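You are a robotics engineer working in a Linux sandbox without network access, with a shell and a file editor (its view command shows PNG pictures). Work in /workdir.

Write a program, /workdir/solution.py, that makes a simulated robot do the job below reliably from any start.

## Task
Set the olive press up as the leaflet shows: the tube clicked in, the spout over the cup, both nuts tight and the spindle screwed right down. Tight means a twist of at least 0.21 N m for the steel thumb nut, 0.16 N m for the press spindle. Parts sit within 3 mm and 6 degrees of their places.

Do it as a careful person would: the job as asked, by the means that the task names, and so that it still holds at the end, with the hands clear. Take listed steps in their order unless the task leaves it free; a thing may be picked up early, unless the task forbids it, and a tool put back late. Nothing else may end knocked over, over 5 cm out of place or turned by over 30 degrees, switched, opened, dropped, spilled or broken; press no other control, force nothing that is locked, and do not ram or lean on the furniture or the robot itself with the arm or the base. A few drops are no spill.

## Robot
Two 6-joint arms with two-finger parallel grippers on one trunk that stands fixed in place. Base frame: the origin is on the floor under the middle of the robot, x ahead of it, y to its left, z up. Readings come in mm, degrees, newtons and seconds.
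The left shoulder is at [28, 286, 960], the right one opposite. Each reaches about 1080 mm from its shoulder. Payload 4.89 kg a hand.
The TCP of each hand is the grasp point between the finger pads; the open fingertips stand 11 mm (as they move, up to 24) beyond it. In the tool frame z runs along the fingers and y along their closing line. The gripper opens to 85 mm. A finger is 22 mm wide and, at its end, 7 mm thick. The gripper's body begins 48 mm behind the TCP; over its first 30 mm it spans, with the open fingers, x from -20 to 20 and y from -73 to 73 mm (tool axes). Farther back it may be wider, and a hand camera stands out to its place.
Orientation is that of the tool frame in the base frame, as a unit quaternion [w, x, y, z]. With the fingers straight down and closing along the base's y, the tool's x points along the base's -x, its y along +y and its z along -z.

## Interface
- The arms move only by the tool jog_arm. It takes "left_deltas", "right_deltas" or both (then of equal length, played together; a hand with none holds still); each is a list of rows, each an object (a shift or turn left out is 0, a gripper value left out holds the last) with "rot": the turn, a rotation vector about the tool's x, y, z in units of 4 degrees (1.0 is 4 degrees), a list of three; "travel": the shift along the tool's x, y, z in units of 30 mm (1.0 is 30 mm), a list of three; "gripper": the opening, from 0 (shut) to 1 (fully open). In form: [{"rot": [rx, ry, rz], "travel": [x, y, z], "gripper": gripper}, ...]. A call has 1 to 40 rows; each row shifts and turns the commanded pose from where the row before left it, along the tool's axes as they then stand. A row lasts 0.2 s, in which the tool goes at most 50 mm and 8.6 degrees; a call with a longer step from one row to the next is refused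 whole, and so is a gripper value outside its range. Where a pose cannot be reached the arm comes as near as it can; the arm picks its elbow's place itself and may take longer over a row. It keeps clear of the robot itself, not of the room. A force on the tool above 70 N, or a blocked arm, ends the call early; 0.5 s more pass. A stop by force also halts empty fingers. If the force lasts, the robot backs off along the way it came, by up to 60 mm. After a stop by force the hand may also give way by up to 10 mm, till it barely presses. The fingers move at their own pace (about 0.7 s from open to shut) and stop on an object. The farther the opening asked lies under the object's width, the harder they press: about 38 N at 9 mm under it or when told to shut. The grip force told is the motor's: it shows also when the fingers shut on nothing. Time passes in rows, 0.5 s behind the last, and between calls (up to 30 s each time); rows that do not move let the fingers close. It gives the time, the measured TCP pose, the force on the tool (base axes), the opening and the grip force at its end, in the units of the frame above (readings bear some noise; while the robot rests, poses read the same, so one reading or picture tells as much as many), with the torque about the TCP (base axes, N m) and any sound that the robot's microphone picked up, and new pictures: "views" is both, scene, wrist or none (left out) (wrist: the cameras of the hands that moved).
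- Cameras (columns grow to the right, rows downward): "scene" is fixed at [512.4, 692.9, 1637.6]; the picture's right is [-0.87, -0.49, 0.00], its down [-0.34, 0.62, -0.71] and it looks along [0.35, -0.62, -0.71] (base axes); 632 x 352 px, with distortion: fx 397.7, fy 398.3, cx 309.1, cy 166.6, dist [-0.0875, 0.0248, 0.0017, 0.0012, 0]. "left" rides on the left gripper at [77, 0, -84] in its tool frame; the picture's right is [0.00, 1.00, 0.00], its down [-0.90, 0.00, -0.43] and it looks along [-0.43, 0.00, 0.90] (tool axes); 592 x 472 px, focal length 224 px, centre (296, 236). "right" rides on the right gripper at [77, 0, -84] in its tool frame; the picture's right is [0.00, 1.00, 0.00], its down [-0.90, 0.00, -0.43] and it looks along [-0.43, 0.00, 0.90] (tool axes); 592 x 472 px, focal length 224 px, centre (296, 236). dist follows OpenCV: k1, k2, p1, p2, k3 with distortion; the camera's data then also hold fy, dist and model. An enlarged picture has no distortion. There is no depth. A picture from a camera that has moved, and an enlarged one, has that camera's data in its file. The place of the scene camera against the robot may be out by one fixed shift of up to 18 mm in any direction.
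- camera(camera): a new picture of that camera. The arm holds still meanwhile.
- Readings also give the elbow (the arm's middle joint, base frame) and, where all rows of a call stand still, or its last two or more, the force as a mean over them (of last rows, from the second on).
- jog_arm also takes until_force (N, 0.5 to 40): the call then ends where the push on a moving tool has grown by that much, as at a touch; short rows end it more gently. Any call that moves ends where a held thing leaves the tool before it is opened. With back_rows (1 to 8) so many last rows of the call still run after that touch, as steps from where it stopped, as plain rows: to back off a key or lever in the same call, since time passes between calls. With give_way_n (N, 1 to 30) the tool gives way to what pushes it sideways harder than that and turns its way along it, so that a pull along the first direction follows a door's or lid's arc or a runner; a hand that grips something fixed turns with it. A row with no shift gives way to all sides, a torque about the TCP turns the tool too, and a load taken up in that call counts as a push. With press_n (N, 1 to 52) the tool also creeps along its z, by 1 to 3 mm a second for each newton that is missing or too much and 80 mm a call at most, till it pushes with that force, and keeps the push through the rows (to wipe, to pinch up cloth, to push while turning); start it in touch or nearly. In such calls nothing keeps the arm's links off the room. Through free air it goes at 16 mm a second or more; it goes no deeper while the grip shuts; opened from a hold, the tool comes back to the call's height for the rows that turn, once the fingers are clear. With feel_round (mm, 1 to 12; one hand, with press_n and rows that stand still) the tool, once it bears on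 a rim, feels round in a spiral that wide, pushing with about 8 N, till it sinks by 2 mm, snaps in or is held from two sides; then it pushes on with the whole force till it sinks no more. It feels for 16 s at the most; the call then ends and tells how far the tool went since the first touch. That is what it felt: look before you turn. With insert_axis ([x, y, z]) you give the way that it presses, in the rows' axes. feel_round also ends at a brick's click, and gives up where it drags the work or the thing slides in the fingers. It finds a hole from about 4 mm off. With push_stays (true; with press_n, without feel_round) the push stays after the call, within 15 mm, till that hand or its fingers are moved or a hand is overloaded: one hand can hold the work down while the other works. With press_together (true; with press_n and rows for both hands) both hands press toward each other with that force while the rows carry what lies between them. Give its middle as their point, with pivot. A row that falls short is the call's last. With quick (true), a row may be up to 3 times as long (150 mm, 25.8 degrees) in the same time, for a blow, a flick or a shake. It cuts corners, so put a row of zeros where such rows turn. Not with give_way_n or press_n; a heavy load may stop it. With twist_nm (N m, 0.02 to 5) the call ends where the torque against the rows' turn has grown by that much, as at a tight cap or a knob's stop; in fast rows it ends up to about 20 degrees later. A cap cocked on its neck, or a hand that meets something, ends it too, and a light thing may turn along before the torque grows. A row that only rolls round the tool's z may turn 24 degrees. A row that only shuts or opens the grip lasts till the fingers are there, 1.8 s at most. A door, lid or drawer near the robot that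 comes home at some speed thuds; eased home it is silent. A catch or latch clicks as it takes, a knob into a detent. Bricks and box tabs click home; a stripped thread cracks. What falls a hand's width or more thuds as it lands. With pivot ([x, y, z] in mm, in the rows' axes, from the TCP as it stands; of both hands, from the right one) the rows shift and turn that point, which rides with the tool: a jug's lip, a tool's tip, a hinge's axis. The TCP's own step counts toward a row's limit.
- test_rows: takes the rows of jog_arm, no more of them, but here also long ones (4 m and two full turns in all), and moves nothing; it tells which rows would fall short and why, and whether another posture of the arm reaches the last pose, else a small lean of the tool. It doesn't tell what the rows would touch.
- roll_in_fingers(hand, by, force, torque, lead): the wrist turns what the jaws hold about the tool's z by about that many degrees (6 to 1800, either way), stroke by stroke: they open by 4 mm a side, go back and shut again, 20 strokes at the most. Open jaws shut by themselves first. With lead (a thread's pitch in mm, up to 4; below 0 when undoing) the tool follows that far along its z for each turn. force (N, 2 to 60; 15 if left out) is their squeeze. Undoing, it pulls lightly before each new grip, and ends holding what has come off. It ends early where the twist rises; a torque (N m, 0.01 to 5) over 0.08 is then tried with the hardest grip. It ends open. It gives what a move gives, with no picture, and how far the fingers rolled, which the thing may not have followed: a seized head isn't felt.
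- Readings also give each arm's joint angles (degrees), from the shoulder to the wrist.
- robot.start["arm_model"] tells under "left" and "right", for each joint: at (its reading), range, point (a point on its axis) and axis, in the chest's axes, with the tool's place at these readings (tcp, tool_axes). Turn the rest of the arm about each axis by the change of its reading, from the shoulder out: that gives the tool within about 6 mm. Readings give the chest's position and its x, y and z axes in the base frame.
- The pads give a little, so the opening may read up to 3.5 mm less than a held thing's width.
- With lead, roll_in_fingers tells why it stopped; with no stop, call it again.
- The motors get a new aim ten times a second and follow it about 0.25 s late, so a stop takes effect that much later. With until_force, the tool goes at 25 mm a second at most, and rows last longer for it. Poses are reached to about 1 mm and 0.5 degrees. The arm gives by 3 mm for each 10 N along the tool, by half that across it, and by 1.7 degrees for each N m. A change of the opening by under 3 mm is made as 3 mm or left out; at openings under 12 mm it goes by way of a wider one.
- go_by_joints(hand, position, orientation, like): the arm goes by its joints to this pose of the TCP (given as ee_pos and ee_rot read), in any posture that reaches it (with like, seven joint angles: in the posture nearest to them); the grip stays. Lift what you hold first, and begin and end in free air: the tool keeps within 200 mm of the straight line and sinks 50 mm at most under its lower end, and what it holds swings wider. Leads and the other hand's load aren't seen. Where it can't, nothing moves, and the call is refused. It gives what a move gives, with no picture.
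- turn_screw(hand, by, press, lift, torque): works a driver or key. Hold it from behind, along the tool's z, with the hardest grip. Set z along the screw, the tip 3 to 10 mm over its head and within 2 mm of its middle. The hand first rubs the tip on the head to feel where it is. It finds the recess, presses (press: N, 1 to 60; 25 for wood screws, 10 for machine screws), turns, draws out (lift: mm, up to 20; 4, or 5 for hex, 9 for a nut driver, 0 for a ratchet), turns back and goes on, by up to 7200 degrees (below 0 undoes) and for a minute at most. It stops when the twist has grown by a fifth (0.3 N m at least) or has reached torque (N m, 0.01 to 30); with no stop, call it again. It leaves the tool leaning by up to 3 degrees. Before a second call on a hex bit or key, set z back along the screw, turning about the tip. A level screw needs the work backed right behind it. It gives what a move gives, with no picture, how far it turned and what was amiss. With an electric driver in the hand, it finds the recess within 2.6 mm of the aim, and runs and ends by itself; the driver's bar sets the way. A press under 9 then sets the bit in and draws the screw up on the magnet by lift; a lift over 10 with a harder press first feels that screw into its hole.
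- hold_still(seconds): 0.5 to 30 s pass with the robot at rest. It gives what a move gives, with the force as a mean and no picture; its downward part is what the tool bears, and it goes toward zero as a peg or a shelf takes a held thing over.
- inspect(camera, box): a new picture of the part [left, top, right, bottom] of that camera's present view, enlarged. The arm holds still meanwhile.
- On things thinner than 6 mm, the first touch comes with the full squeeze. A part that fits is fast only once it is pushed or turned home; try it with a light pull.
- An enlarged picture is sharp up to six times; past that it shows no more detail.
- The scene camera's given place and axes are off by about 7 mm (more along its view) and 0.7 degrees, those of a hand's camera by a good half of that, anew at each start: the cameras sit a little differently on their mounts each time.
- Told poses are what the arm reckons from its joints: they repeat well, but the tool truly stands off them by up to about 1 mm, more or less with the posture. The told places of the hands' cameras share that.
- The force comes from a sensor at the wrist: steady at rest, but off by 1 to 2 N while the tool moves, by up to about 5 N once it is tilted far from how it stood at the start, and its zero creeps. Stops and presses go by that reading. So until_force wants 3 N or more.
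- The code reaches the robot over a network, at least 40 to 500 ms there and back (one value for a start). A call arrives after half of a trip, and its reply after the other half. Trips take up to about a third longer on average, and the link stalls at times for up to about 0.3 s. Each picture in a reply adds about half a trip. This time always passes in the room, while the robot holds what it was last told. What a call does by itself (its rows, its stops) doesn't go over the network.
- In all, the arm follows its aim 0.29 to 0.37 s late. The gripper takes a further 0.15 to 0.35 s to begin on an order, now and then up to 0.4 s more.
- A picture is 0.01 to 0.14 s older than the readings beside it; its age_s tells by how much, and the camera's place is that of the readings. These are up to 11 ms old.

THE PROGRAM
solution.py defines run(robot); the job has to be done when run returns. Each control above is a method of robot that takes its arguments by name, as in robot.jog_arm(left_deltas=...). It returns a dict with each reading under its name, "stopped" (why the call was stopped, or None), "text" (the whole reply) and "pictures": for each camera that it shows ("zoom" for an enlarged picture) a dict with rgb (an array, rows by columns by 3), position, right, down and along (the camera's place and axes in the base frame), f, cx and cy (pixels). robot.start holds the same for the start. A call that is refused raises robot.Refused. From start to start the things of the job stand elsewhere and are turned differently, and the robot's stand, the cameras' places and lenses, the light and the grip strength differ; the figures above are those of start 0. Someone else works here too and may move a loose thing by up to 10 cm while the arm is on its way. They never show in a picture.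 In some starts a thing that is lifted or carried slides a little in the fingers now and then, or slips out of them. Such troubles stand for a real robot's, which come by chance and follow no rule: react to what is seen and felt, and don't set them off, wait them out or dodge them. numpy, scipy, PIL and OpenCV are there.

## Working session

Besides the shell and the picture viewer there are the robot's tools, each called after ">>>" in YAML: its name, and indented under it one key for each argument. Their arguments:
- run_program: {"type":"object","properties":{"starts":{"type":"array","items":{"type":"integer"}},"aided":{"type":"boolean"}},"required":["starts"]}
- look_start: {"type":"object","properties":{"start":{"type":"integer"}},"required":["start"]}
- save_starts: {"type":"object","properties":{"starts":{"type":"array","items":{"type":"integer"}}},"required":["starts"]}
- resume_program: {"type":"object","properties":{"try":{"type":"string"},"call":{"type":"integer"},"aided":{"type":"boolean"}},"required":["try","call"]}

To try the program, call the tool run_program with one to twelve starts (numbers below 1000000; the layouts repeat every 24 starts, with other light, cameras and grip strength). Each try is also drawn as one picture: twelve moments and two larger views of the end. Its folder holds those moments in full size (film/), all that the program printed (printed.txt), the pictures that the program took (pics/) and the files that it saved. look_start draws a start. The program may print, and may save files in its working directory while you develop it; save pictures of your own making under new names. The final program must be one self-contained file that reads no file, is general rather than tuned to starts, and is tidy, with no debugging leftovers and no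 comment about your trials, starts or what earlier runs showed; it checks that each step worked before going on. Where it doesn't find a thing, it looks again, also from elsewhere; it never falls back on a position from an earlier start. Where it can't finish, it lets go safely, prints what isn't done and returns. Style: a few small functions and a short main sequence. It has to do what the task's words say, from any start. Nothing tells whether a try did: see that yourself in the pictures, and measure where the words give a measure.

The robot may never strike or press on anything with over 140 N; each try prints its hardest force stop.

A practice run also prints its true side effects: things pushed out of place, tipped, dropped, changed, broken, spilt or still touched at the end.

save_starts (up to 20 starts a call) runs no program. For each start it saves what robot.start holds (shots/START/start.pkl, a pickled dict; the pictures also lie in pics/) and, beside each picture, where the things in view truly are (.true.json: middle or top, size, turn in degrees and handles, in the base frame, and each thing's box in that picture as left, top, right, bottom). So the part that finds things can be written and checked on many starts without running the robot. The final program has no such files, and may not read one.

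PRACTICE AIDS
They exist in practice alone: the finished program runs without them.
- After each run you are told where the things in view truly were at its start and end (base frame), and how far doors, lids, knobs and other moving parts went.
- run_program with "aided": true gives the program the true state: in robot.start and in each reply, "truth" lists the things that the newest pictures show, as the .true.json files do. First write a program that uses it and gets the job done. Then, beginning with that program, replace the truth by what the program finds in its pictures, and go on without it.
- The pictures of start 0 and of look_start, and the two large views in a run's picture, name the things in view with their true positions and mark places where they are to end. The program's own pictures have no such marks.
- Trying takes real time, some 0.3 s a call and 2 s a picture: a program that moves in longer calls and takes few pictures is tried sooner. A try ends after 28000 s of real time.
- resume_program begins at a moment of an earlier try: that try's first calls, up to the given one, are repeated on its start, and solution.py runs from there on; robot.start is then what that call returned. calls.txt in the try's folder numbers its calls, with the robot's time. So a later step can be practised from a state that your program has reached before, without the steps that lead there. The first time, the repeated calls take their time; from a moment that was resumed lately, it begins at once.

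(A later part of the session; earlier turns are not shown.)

>>> run_program:
  starts: [48,55,57,58,59,60,62,63,65,67,68,71]
  aided: true

```text
start 48: the program ran to its end; ended at 1863 s after 766 calls; force stops 0; side effects: none; picture: runs/034_start48/film.png
truly, at the start (base frame, mm): blue tasting cup middle [898.0, 396.0, 763.0], turned -112.0 degrees; spouted oil pan middle [830.0, 234.0, 752.0], turned -97.0 degrees; woven press mat middle [927.0, -250.0, 806.0], turned -16.0 degrees; woven press mat middle [913.0, -300.0, 806.0], turned -16.0 degrees; steel press disc middle [871.0, -450.0, 806.0], turned -16.0 degrees; woven press mat middle [899.0, -350.0, 806.0], turned -16.0 degrees; woven press mat middle [885.0, -400.0, 806.0], turned -16.0 degrees; wooden pressure block middle [708.0, -277.0, 758.0], turned -121.0 degrees; red cross beam middle [1030.0, 297.0, 752.0], turned 66.0 degrees; centre tube middle [692.0, 248.0, 751.0], turned 73.0 degrees; steel thumb nut middle [656.0, -437.0, 748.0], turned -103.0 degrees; steel thumb nut middle [723.0, -400.0, 748.0], turned -131.0 degrees; press spindle middle [727.0, -472.0, 781.0], turned -97.0 degrees
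truly, at the end (base frame, mm): blue tasting cup middle [753.0, -50.0, 777.0], turned -132.0 degrees; spouted oil pan middle [855.0, -49.0, 822.0], turned -90.0 degrees; woven press mat middle [869.0, -50.0, 839.0], turned 97.0 degrees; woven press mat middle [868.0, -50.0, 849.0], turned 65.0 degrees; steel press disc middle [871.0, -449.0, 808.0], turned -16.0 degrees; woven press mat middle [868.0, -49.0, 819.0], turned -29.0 degrees; woven press mat middle [869.0, -50.0, 829.0], turned -34.0 degrees; wooden pressure block middle [708.0, -277.0, 758.0], turned -121.0 degrees; red cross beam middle [1030.0, 297.0, 752.0], turned 66.0 degrees; centre tube middle [870.0, -48.0, 845.0], turned 148.0 degrees; steel thumb nut middle [656.0, -437.0, 748.0], turned -103.0 degrees; steel thumb nut middle [723.0, -400.0, 748.0], turned -131.0 degrees; press spindle middle [727.0, -472.0, 781.0], turned -97.0 degrees; spindle block middle [727.0, -472.0, 755.0], turned -97.0 degrees
Mishap: the fingers missed the cup.
Mishap: the mat does not sit right.
Mishap: the mat does not sit right.
Mishap: the mat does not sit right.
Mishap: the mat was not found.
Mishap: the mat was not found.
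Mishap: the mat was not found.
Mishap: the mat was not found.
Not done: the mat is not in its place. Still to be fitted: mat, disc, mat, mat, block, beam, nut, nut, spindle.

start 55: the program ran to its end; ended at 2157 s after 1064 calls; force stops 0; side effects: none; picture: runs/034_start55/film.png
truly, at the start (base frame, mm): blue tasting cup middle [751.0, 337.0, 763.0], turned 70.0 degrees; spouted oil pan middle [809.0, 148.0, 752.0], turned -89.0 degrees; woven press mat middle [952.0, -291.0, 806.0], turned 1.0 degrees; woven press mat middle [953.0, -343.0, 806.0], turned 1.0 degrees; steel press disc middle [955.0, -499.0, 806.0], turned 1.0 degrees; woven press mat middle [953.0, -395.0, 806.0], turned 1.0 degrees; woven press mat middle [954.0, -447.0, 806.0], turned 1.0 degrees; wooden pressure block middle [688.0, -330.0, 758.0], turned -68.0 degrees; red cross beam middle [1020.0, 251.0, 752.0], turned -128.0 degrees; centre tube middle [667.0, 224.0, 751.0], turned 113.0 degrees; steel thumb nut middle [677.0, -505.0, 748.0], turned -82.0 degrees; steel thumb nut middle [800.0, -308.0, 748.0], turned -68.0 degrees; press spindle middle [892.0, -605.0, 757.0], turned 56.0 degrees
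truly, at the end (base frame, mm): blue tasting cup middle [753.0, -100.0, 777.0], turned 62.0 degrees; spouted oil pan middle [857.0, -99.0, 822.0], turned -90.0 degrees; woven press mat middle [870.0, -101.0, 849.0], turned 85.0 degrees; woven press mat middle [870.0, -101.0, 839.0], turned -5.0 degrees; steel press disc middle [955.0, -498.0, 808.0], turned 1.0 degrees; woven press mat middle [873.0, -100.0, 829.0], turned 94.0 degrees; woven press mat middle [871.0, -100.0, 819.0], turned -8.0 degrees; wooden pressure block middle [688.0, -330.0, 758.0], turned -68.0 degrees; red cross beam middle [1020.0, 251.0, 752.0], turned -128.0 degrees; centre tube middle [872.0, -99.0, 845.0], turned 171.0 degrees; steel thumb nut middle [677.0, -505.0, 748.0], turned -82.0 degrees; steel thumb nut middle [800.0, -308.0, 748.0], turned -68.0 degrees; press spindle middle [892.0, -605.0, 757.0], turned 56.0 degrees; spindle block middle [750.0, -512.0, 755.0], turned -90.0 degrees
Mishap: the mat does not sit right.
Mishap: the mat does not sit right.
Mishap: the mat would not go into its place.
Mishap: the mat would not go into its place.
Mishap: the mat would not go into its place.
Mishap: the mat does not sit right.
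Mishap: the mat was not found.
Not done: the mat is not in its place. Still to be fitted: mat, disc, mat, mat, block, beam, nut, nut, spindle.

start 57: the program ran to its end; ended at 2190 s after 1070 calls; force stops 0; side effects: none; picture: runs/034_start57/film.png
truly, at the start (base frame, mm): blue tasting cup middle [915.0, 458.0, 763.0], turned 124.0 degrees; spouted oil pan middle [718.0, 236.0, 752.0], turned 13.0 degrees; woven press mat middle [927.0, -224.0, 806.0], turned 5.0 degrees; woven press mat middle [932.0, -276.0, 806.0], turned 5.0 degrees; steel press disc middle [947.0, -431.0, 806.0], turned 5.0 degrees; woven press mat middle [937.0, -328.0, 806.0], turned 5.0 degrees; woven press mat middle [942.0, -380.0, 806.0], turned 5.0 degrees; wooden pressure block middle [728.0, -269.0, 758.0], turned 133.0 degrees; red cross beam middle [1018.0, 303.0, 752.0], turned 136.0 degrees; centre tube middle [692.0, 410.0, 751.0], turned -107.0 degrees; steel thumb nut middle [669.0, -398.0, 748.0], turned -119.0 degrees; steel thumb nut middle [748.0, -395.0, 748.0], turned 62.0 degrees; press spindle middle [840.0, -559.0, 757.0], turned -8.0 degrees
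truly, at the end (base frame, mm): blue tasting cup middle [754.0, -50.0, 777.0], turned 144.0 degrees; spouted oil pan middle [856.0, -51.0, 822.0], turned -90.0 degrees; woven press mat middle [869.0, -52.0, 853.0], turned 95.0 degrees; woven press mat middle [869.0, -51.0, 843.0], turned 75.0 degrees; steel press disc middle [869.0, -52.0, 836.0], turned -5.0 degrees; woven press mat middle [869.0, -52.0, 829.0], turned -4.0 degrees; woven press mat middle [869.0, -52.0, 819.0], turned -1.0 degrees; wooden pressure block middle [871.0, -51.0, 876.0], turned 153.0 degrees; red cross beam middle [871.0, -50.0, 916.0], turned 90.0 degrees; centre tube middle [871.0, -51.0, 845.0], turned 148.0 degrees; steel thumb nut middle [870.0, 55.0, 936.0], turned -98.0 degrees; steel thumb nut middle [870.0, -155.0, 936.0], turned 156.0 degrees; press spindle middle [871.0, -50.0, 932.0], turned 89.0 degrees; spindle block middle [750.0, -462.0, 755.0], turned -90.0 degrees
Mishap: the right arm did not get through (stopped in row 4 (right hand): the held thing left the tool; the commanded pose is now the measured one).
Mishap: the mat would not go into its place.
Mishap: the beam is no longer where it was.
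Mishap: the spindle is no longer where it was.
Mishap: the spindle is no longer where it was.
Mishap: the spindle is no longer where it was.
The press is set up.

start 58: the program ran to its end; ended at 1332 s after 663 calls; force stops 0; side effects: press rack was pushed out of place; picture: runs/034_start58/film.png
truly, at the start (base frame, mm): blue tasting cup middle [839.0, 324.0, 763.0], turned 126.0 degrees; spouted oil pan middle [735.0, 153.0, 752.0], turned -80.0 degrees; woven press mat middle [939.0, -331.0, 806.0], turned -11.0 degrees; woven press mat middle [930.0, -383.0, 806.0], turned -11.0 degrees; steel press disc middle [901.0, -536.0, 806.0], turned -11.0 degrees; woven press mat middle [920.0, -434.0, 806.0], turned -11.0 degrees; woven press mat middle [910.0, -485.0, 806.0], turned -11.0 degrees; wooden pressure block middle [656.0, -328.0, 758.0], turned 35.0 degrees; red cross beam middle [972.0, 232.0, 752.0], turned 99.0 degrees; centre tube middle [762.0, 424.0, 751.0], turned 75.0 degrees; steel thumb nut middle [665.0, -491.0, 748.0], turned -102.0 degrees; steel thumb nut middle [784.0, -367.0, 748.0], turned 3.0 degrees; press spindle middle [779.0, -498.0, 781.0], turned -90.0 degrees
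truly, at the end (base frame, mm): blue tasting cup middle [754.0, -101.0, 777.0], turned 127.0 degrees; spouted oil pan middle [856.0, -100.0, 822.0], turned -90.0 degrees; woven press mat middle [869.0, -101.0, 829.0], turned 9.0 degrees; woven press mat middle [1036.0, -226.0, 800.0], turned 47.0 degrees; steel press disc middle [869.0, -100.0, 836.0], turned 4.0 degrees; woven press mat middle [869.0, -101.0, 819.0], turned 56.0 degrees; woven press mat middle [869.0, -100.0, 843.0], turned 168.0 degrees; wooden pressure block middle [656.0, -328.0, 758.0], turned 35.0 degrees; red cross beam middle [972.0, 232.0, 752.0], turned 99.0 degrees; centre tube middle [871.0, -100.0, 845.0], turned 146.0 degrees; steel thumb nut middle [665.0, -491.0, 748.0], turned -102.0 degrees; steel thumb nut middle [769.0, -371.0, 748.0], turned 18.0 degrees; press spindle middle [779.0, -498.0, 781.0], turned -91.0 degrees; mat rack middle [828.0, -373.0, 775.0], turned -70.0 degrees; spindle block middle [779.0, -498.0, 755.0], turned -90.0 degrees
Mishap: the right arm did not get through (stopped in row 15 (right hand): the held thing left the tool; the commanded pose is now the measured one).
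Mishap: the right arm did not get through (stopped in row 21 (right hand): the held thing left the tool; the commanded pose is now the measured one).
Mishap: the fingers missed the mat.
Mishap: the fingers missed the mat.
Mishap: the fingers missed the mat.
Mishap: the fingers missed the mat.
Mishap: there is no way to take the mat.
Mishap: the fingers missed the mat.
Mishap: there is no way to take the mat.
Not done: the mat is not in its place. Still to be fitted: mat, block, beam, nut, nut, spindle.

start 59: the program ran to its end; ended at 1967 s after 1069 calls; force stops 0; side effects: none; picture: runs/034_start59/film.png
truly, at the start (base frame, mm): blue tasting cup middle [849.0, 457.0, 763.0], turned 171.0 degrees; spouted oil pan middle [775.0, 272.0, 752.0], turned -97.0 degrees; woven press mat middle [955.0, -221.0, 806.0], turned -16.0 degrees; woven press mat middle [941.0, -271.0, 806.0], turned -16.0 degrees; steel press disc middle [900.0, -421.0, 806.0], turned -16.0 degrees; woven press mat middle [928.0, -321.0, 806.0], turned -16.0 degrees; woven press mat middle [914.0, -371.0, 806.0], turned -16.0 degrees; wooden pressure block middle [698.0, -217.0, 758.0], turned 177.0 degrees; red cross beam middle [969.0, 320.0, 752.0], turned 102.0 degrees; centre tube middle [766.0, 441.0, 751.0], turned -135.0 degrees; steel thumb nut middle [656.0, -389.0, 748.0], turned 76.0 degrees; steel thumb nut middle [723.0, -338.0, 748.0], turned -44.0 degrees; press spindle middle [703.0, -503.0, 757.0], turned 58.0 degrees; spindle block middle [750.0, -412.0, 755.0], turned -90.0 degrees
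truly, at the end (base frame, mm): blue tasting cup middle [752.0, 0.0, 777.0], turned 151.0 degrees; spouted oil pan middle [857.0, 1.0, 822.0], turned -90.0 degrees; woven press mat middle [926.0, -266.0, 806.0], turned -20.0 degrees; woven press mat middle [870.0, 0.0, 829.0], turned -5.0 degrees; steel press disc middle [900.0, -421.0, 808.0], turned -16.0 degrees; woven press mat middle [871.0, 1.0, 839.0], turned -4.0 degrees; woven press mat middle [870.0, 0.0, 819.0], turned 1.0 degrees; wooden pressure block middle [698.0, -217.0, 758.0], turned 177.0 degrees; red cross beam middle [969.0, 320.0, 752.0], turned 102.0 degrees; centre tube middle [871.0, 1.0, 845.0], turned 148.0 degrees; steel thumb nut middle [656.0, -389.0, 748.0], turned 76.0 degrees; steel thumb nut middle [723.0, -338.0, 748.0], turned -44.0 degrees; press spindle middle [703.0, -503.0, 757.0], turned 58.0 degrees; spindle block middle [750.0, -412.0, 755.0], turned -90.0 degrees
Mishap: the mat does not sit right.
Mishap: the mat does not sit right.
Mishap: the mat would not go into its place.
Mishap: the mat would not go into its place.
Mishap: the mat would not go into its place.
Mishap: the mat is no longer where it was.
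Mishap: the mat is no longer where it was.
Not done: the mat is not in its place. Still to be fitted: mat, disc, mat, mat, block, beam, nut, nut, spindle.

start 60: the program ran to its end; ended at 1366 s after 676 calls; force stops 0; side effects: none; picture: runs/034_start60/film.png
truly, at the start (base frame, mm): blue tasting cup middle [860.0, 517.0, 763.0], turned 157.0 degrees; spouted oil pan middle [753.0, 261.0, 752.0], turned -61.0 degrees; woven press mat middle [907.0, -196.0, 806.0], turned 5.0 degrees; woven press mat middle [911.0, -248.0, 806.0], turned 5.0 degrees; steel press disc middle [926.0, -403.0, 806.0], turned 5.0 degrees; woven press mat middle [916.0, -300.0, 806.0], turned 5.0 degrees; woven press mat middle [921.0, -352.0, 806.0], turned 5.0 degrees; wooden pressure block middle [694.0, -218.0, 758.0], turned 23.0 degrees; red cross beam middle [947.0, 262.0, 752.0], turned -70.0 degrees; centre tube middle [747.0, 449.0, 751.0], turned 75.0 degrees; steel thumb nut middle [677.0, -431.0, 748.0], turned -159.0 degrees; steel thumb nut middle [682.0, -364.0, 748.0], turned -47.0 degrees; press spindle middle [743.0, -517.0, 757.0], turned -56.0 degrees
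truly, at the end (base frame, mm): blue tasting cup middle [754.0, 0.0, 777.0], turned 137.0 degrees; spouted oil pan middle [856.0, 1.0, 822.0], turned -90.0 degrees; woven press mat middle [869.0, 2.0, 839.0], turned -5.0 degrees; woven press mat middle [872.0, 1.0, 829.0], turned -9.0 degrees; steel press disc middle [926.0, -404.0, 808.0], turned 5.0 degrees; woven press mat middle [869.0, 0.0, 849.0], turned 5.0 degrees; woven press mat middle [872.0, 1.0, 819.0], turned -29.0 degrees; wooden pressure block middle [694.0, -218.0, 758.0], turned 23.0 degrees; red cross beam middle [947.0, 262.0, 752.0], turned -70.0 degrees; centre tube middle [870.0, 1.0, 845.0], turned 172.0 degrees; steel thumb nut middle [677.0, -431.0, 748.0], turned -159.0 degrees; steel thumb nut middle [682.0, -364.0, 748.0], turned -47.0 degrees; press spindle middle [743.0, -517.0, 757.0], turned -56.0 degrees; spindle block middle [750.0, -412.0, 755.0], turned -90.0 degrees
Mishap: the mat does not sit right.
Mishap: the mat does not sit right.
Mishap: the mat does not sit right.
Mishap: the mat is no longer where it was.
Mishap: the mat is no longer where it was.
Mishap: the mat is no longer where it was.
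Mishap: the mat is no longer where it was.
Not done: the mat is not in its place. Still to be fitted: mat, disc, mat, mat, block, beam, nut, nut, spindle.

start 62: the program ran to its end; ended at 1566 s after 747 calls; force stops 0; side effects: none; picture: runs/034_start62/film.png
truly, at the start (base frame, mm): blue tasting cup middle [804.0, 452.0, 763.0], turned -4.0 degrees; spouted oil pan middle [752.0, 297.0, 752.0], turned -73.0 degrees; woven press mat middle [909.0, -163.0, 806.0], turned 13.0 degrees; woven press mat middle [920.0, -214.0, 806.0], turned 13.0 degrees; steel press disc middle [954.0, -366.0, 806.0], turned 13.0 degrees; woven press mat middle [931.0, -265.0, 806.0], turned 13.0 degrees; woven press mat middle [942.0, -315.0, 806.0], turned 13.0 degrees; wooden pressure block middle [667.0, -168.0, 758.0], turned -126.0 degrees; red cross beam middle [1006.0, 382.0, 752.0], turned 30.0 degrees; centre tube middle [737.0, 458.0, 751.0], turned 89.0 degrees; steel thumb nut middle [658.0, -347.0, 748.0], turned 128.0 degrees; steel thumb nut middle [813.0, -252.0, 748.0], turned -106.0 degrees; press spindle middle [677.0, -464.0, 757.0], turned 43.0 degrees
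truly, at the end (base frame, mm): blue tasting cup middle [753.0, 50.0, 777.0], turned -15.0 degrees; spouted oil pan middle [855.0, 52.0, 822.0], turned -90.0 degrees; woven press mat middle [868.0, 51.0, 819.0], turned -31.0 degrees; woven press mat middle [868.0, 51.0, 839.0], turned 96.0 degrees; steel press disc middle [954.0, -366.0, 808.0], turned 13.0 degrees; woven press mat middle [868.0, 51.0, 849.0], turned -4.0 degrees; woven press mat middle [868.0, 51.0, 829.0], turned -5.0 degrees; wooden pressure block middle [667.0, -168.0, 758.0], turned -126.0 degrees; red cross beam middle [1006.0, 382.0, 752.0], turned 30.0 degrees; centre tube middle [869.0, 52.0, 845.0], turned 147.0 degrees; steel thumb nut middle [658.0, -347.0, 748.0], turned 128.0 degrees; steel thumb nut middle [813.0, -252.0, 748.0], turned -106.0 degrees; press spindle middle [677.0, -464.0, 757.0], turned 43.0 degrees; spindle block middle [750.0, -362.0, 755.0], turned -90.0 degrees
Mishap: the mat does not sit right.
Mishap: the mat does not sit right.
Mishap: the mat does not sit right.
Mishap: the mat was not found.
Mishap: the mat was not found.
Mishap: the mat was not found.
Mishap: the mat was not found.
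Not done: the mat is not in its place. Still to be fitted: mat, disc, mat, mat, block, beam, nut, nut, spindle.

start 63: the program ran to its end; ended at 2398 s after 1333 calls; force stops 0; side effects: none; picture: runs/034_start63/film.png
truly, at the start (base frame, mm): blue tasting cup middle [711.0, 447.0, 763.0], turned -7.0 degrees; spouted oil pan middle [684.0, 239.0, 752.0], turned 110.0 degrees; woven press mat middle [904.0, -205.0, 806.0], turned 14.0 degrees; woven press mat middle [916.0, -256.0, 806.0], turned 14.0 degrees; steel press disc middle [953.0, -407.0, 806.0], turned 14.0 degrees; woven press mat middle [928.0, -306.0, 806.0], turned 14.0 degrees; woven press mat middle [941.0, -357.0, 806.0], turned 14.0 degrees; wooden pressure block middle [681.0, -240.0, 758.0], turned 90.0 degrees; red cross beam middle [918.0, 258.0, 752.0], turned 133.0 degrees; centre tube middle [625.0, 411.0, 751.0], turned -49.0 degrees; steel thumb nut middle [796.0, -252.0, 748.0], turned -121.0 degrees; steel thumb nut middle [687.0, -348.0, 748.0], turned -87.0 degrees; press spindle middle [799.0, -526.0, 757.0], turned -30.0 degrees; spindle block middle [750.0, -412.0, 755.0], turned -90.0 degrees
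truly, at the end (base frame, mm): blue tasting cup middle [753.0, 1.0, 777.0], turned -24.0 degrees; spouted oil pan middle [857.0, 0.0, 822.0], turned -90.0 degrees; woven press mat middle [873.0, 1.0, 839.0], turned -5.0 degrees; woven press mat middle [873.0, 0.0, 829.0], turned 5.0 degrees; steel press disc middle [953.0, -407.0, 808.0], turned 14.0 degrees; woven press mat middle [923.0, -307.0, 808.0], turned 14.0 degrees; woven press mat middle [871.0, 0.0, 819.0], turned -6.0 degrees; wooden pressure block middle [681.0, -240.0, 758.0], turned 90.0 degrees; red cross beam middle [918.0, 258.0, 752.0], turned 133.0 degrees; centre tube middle [871.0, 0.0, 845.0], turned 173.0 degrees; steel thumb nut middle [796.0, -252.0, 748.0], turned -121.0 degrees; steel thumb nut middle [687.0, -348.0, 748.0], turned -87.0 degrees; press spindle middle [799.0, -526.0, 757.0], turned -30.0 degrees; spindle block middle [750.0, -412.0, 755.0], turned -90.0 degrees
Mishap: the mat does not sit right.
Mishap: the mat does not sit right.
Mishap: the mat would not go into its place.
Mishap: the mat would not go into its place.
Mishap: the mat would not go into its place.
Mishap: the mat would not go into its place.
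Mishap: the mat would not go into its place.
Not done: the mat is not in its place. Still to be fitted: mat, disc, mat, mat, block, beam, nut, nut, spindle.

start 65: the program ran to its end; ended at 1238 s after 648 calls; force stops 0; side effects: none; picture: runs/034_start65/film.png
truly, at the start (base frame, mm): blue tasting cup middle [675.0, 499.0, 763.0], turned -91.0 degrees; spouted oil pan middle [800.0, 297.0, 752.0], turned -158.0 degrees; woven press mat middle [920.0, -233.0, 806.0], turned 1.0 degrees; woven press mat middle [922.0, -285.0, 806.0], turned 1.0 degrees; steel press disc middle [925.0, -441.0, 806.0], turned 1.0 degrees; woven press mat middle [923.0, -337.0, 806.0], turned 1.0 degrees; woven press mat middle [924.0, -389.0, 806.0], turned 1.0 degrees; wooden pressure block middle [691.0, -228.0, 758.0], turned -168.0 degrees; red cross beam middle [1031.0, 356.0, 752.0], turned 85.0 degrees; centre tube middle [665.0, 331.0, 751.0], turned -68.0 degrees; steel thumb nut middle [657.0, -340.0, 748.0], turned 173.0 degrees; steel thumb nut middle [801.0, -346.0, 748.0], turned -120.0 degrees; press spindle middle [735.0, -529.0, 757.0], turned 35.0 degrees
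truly, at the end (base frame, mm): blue tasting cup middle [754.0, 0.0, 777.0], turned -111.0 degrees; spouted oil pan middle [858.0, 0.0, 822.0], turned -90.0 degrees; woven press mat middle [924.0, -288.0, 787.0], turned 77.0 degrees; woven press mat middle [871.0, 0.0, 819.0], turned 59.0 degrees; steel press disc middle [925.0, -440.0, 808.0], turned 1.0 degrees; woven press mat middle [871.0, 0.0, 839.0], turned 73.0 degrees; woven press mat middle [871.0, 0.0, 829.0], turned 55.0 degrees; wooden pressure block middle [691.0, -228.0, 758.0], turned -168.0 degrees; red cross beam middle [1031.0, 356.0, 752.0], turned 85.0 degrees; centre tube middle [872.0, 0.0, 845.0], turned 161.0 degrees; steel thumb nut middle [657.0, -340.0, 748.0], turned 173.0 degrees; steel thumb nut middle [801.0, -346.0, 748.0], turned -120.0 degrees; press spindle middle [735.0, -529.0, 757.0], turned 35.0 degrees; spindle block middle [750.0, -412.0, 755.0], turned -90.0 degrees
Mishap: the mat does not sit right.
Mishap: the mat does not sit right.
Mishap: the mat would not go into its place.
Mishap: there is no way to take the mat.
Mishap: there is no way to take the mat.
Mishap: there is no way to take the mat.
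Mishap: there is no way to take the mat.
Not done: the mat is not in its place. Still to be fitted: mat, disc, mat, mat, block, beam, nut, nut, spindle.

start 67: the program ran to its end; ended at 895 s after 366 calls; force stops 0; side effects: none; picture: runs/034_start67/film.png
truly, at the start (base frame, mm): blue tasting cup middle [836.0, 330.0, 763.0], turned -165.0 degrees; spouted oil pan middle [757.0, 191.0, 752.0], turned -81.0 degrees; woven press mat middle [967.0, -309.0, 806.0], turned -12.0 degrees; woven press mat middle [957.0, -360.0, 806.0], turned -12.0 degrees; steel press disc middle [926.0, -513.0, 806.0], turned -12.0 degrees; woven press mat middle [946.0, -411.0, 806.0], turned -12.0 degrees; woven press mat middle [936.0, -462.0, 806.0], turned -12.0 degrees; wooden pressure block middle [702.0, -340.0, 758.0], turned 84.0 degrees; red cross beam middle [918.0, 221.0, 752.0], turned -94.0 degrees; centre tube middle [715.0, 419.0, 751.0], turned 105.0 degrees; steel thumb nut middle [675.0, -492.0, 748.0], turned 9.0 degrees; steel thumb nut middle [806.0, -408.0, 748.0], turned -91.0 degrees; press spindle middle [765.0, -566.0, 776.0], turned -86.0 degrees; spindle block middle [764.0, -524.0, 755.0], turned -78.0 degrees; mat rack middle [946.0, -411.0, 761.0], turned -102.0 degrees
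truly, at the end (base frame, mm): blue tasting cup middle [753.0, -101.0, 777.0], turned -165.0 degrees; spouted oil pan middle [857.0, -99.0, 822.0], turned -90.0 degrees; woven press mat middle [967.0, -309.0, 806.0], turned -12.0 degrees; woven press mat middle [957.0, -360.0, 806.0], turned -12.0 degrees; steel press disc middle [926.0, -513.0, 806.0], turned -12.0 degrees; woven press mat middle [946.0, -411.0, 806.0], turned -12.0 degrees; woven press mat middle [936.0, -462.0, 806.0], turned -12.0 degrees; wooden pressure block middle [702.0, -340.0, 758.0], turned 84.0 degrees; red cross beam middle [918.0, 221.0, 752.0], turned -94.0 degrees; centre tube middle [871.0, -99.0, 845.0], turned 144.0 degrees; steel thumb nut middle [675.0, -492.0, 748.0], turned 9.0 degrees; steel thumb nut middle [806.0, -408.0, 748.0], turned -91.0 degrees; press spindle middle [765.0, -566.0, 776.0], turned -86.0 degrees; spindle block middle [764.0, -524.0, 755.0], turned -78.0 degrees
Mishap: the mat was not found.
Mishap: the mat was not found.
Mishap: the mat was not found.
Mishap: the mat was not found.
Mishap: the mat was not found.
Mishap: the mat was not found.
Mishap: the mat was not found.
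Not done: the mat is not in its place. Still to be fitted: mat, mat, disc, mat, mat, block, beam, nut, nut, spindle.

start 68: the program ran to its end; ended at 1631 s after 758 calls; force stops 0; side effects: none; picture: runs/034_start68/film.png
truly, at the start (base frame, mm): blue tasting cup middle [935.0, 241.0, 763.0], turned -122.0 degrees; spouted oil pan middle [731.0, 198.0, 752.0], turned -157.0 degrees; woven press mat middle [939.0, -261.0, 806.0], turned 5.0 degrees; woven press mat middle [944.0, -312.0, 806.0], turned 5.0 degrees; steel press disc middle [958.0, -468.0, 806.0], turned 5.0 degrees; woven press mat middle [949.0, -364.0, 806.0], turned 5.0 degrees; woven press mat middle [953.0, -416.0, 806.0], turned 5.0 degrees; wooden pressure block middle [664.0, -251.0, 758.0], turned 109.0 degrees; red cross beam middle [1015.0, 272.0, 752.0], turned 93.0 degrees; centre tube middle [683.0, 364.0, 751.0], turned -17.0 degrees; steel thumb nut middle [701.0, -393.0, 748.0], turned -85.0 degrees; steel thumb nut middle [824.0, -302.0, 748.0], turned 7.0 degrees; press spindle middle [764.0, -529.0, 757.0], turned -63.0 degrees; spindle block middle [747.0, -482.0, 755.0], turned -111.0 degrees; mat rack middle [949.0, -364.0, 761.0], turned -85.0 degrees
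truly, at the end (base frame, mm): blue tasting cup middle [753.0, -50.0, 777.0], turned -133.0 degrees; spouted oil pan middle [856.0, -49.0, 822.0], turned -90.0 degrees; woven press mat middle [869.0, -50.0, 849.0], turned -15.0 degrees; woven press mat middle [869.0, -50.0, 819.0], turned 99.0 degrees; steel press disc middle [958.0, -468.0, 806.0], turned 5.0 degrees; woven press mat middle [869.0, -50.0, 839.0], turned -5.0 degrees; woven press mat middle [870.0, -49.0, 829.0], turned -6.0 degrees; wooden pressure block middle [664.0, -251.0, 758.0], turned 109.0 degrees; red cross beam middle [1015.0, 272.0, 752.0], turned 93.0 degrees; centre tube middle [871.0, -49.0, 845.0], turned 160.0 degrees; steel thumb nut middle [701.0, -393.0, 748.0], turned -85.0 degrees; steel thumb nut middle [824.0, -302.0, 748.0], turned 7.0 degrees; press spindle middle [764.0, -529.0, 757.0], turned -63.0 degrees; spindle block middle [747.0, -482.0, 755.0], turned -111.0 degrees
Mishap: the mat does not sit right.
Mishap: the mat does not sit right.
Mishap: the mat does not sit right.
Mishap: the mat was not found.
Mishap: the mat was not found.
Mishap: the mat was not found.
Mishap: the mat was not found.
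Not done: the mat is not in its place. Still to be fitted: mat, disc, mat, mat, block, beam, nut, nut, spindle.

start 71: the program ran to its end; ended at 1420 s after 735 calls; force stops 0; side effects: none; picture: runs/034_start71/film.png
truly, at the start (base frame, mm): blue tasting cup middle [822.0, 555.0, 763.0], turned 120.0 degrees; spouted oil pan middle [826.0, 301.0, 752.0], turned -84.0 degrees; woven press mat middle [865.0, -184.0, 806.0], turned 9.0 degrees; woven press mat middle [873.0, -235.0, 806.0], turned 9.0 degrees; steel press disc middle [898.0, -389.0, 806.0], turned 9.0 degrees; woven press mat middle [881.0, -287.0, 806.0], turned 9.0 degrees; woven press mat middle [890.0, -338.0, 806.0], turned 9.0 degrees; wooden pressure block middle [711.0, -170.0, 758.0], turned 175.0 degrees; red cross beam middle [1008.0, 261.0, 752.0], turned -99.0 degrees; centre tube middle [635.0, 359.0, 751.0], turned 180.0 degrees; steel thumb nut middle [677.0, -283.0, 748.0], turned 111.0 degrees; steel thumb nut middle [762.0, -286.0, 748.0], turned 173.0 degrees; press spindle middle [681.0, -370.0, 757.0], turned -59.0 degrees; spindle block middle [750.0, -362.0, 755.0], turned -90.0 degrees
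truly, at the end (base frame, mm): blue tasting cup middle [753.0, 51.0, 777.0], turned 90.0 degrees; spouted oil pan middle [855.0, 52.0, 822.0], turned -90.0 degrees; woven press mat middle [868.0, 51.0, 819.0], turned -27.0 degrees; woven press mat middle [868.0, 51.0, 829.0], turned 92.0 degrees; steel press disc middle [898.0, -389.0, 806.0], turned 9.0 degrees; woven press mat middle [868.0, 51.0, 849.0], turned 5.0 degrees; woven press mat middle [868.0, 51.0, 839.0], turned 52.0 degrees; wooden pressure block middle [711.0, -170.0, 758.0], turned 175.0 degrees; red cross beam middle [1008.0, 261.0, 752.0], turned -99.0 degrees; centre tube middle [869.0, 52.0, 845.0], turned 172.0 degrees; steel thumb nut middle [677.0, -283.0, 748.0], turned 111.0 degrees; steel thumb nut middle [762.0, -286.0, 748.0], turned 173.0 degrees; press spindle middle [681.0, -370.0, 757.0], turned -59.0 degrees; spindle block middle [750.0, -362.0, 755.0], turned -90.0 degrees; mat rack middle [881.0, -287.0, 761.0], turned -81.0 degrees
Mishap: the mat does not sit right.
Mishap: the mat does not sit right.
Mishap: the mat does not sit right.
Mishap: the mat was not found.
Mishap: the mat was not found.
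Mishap: the mat was not found.
Mishap: the mat was not found.
Not done: the mat is not in its place. Still to be fitted: mat, disc, mat, mat, block, beam, nut, nut, spindle.
```

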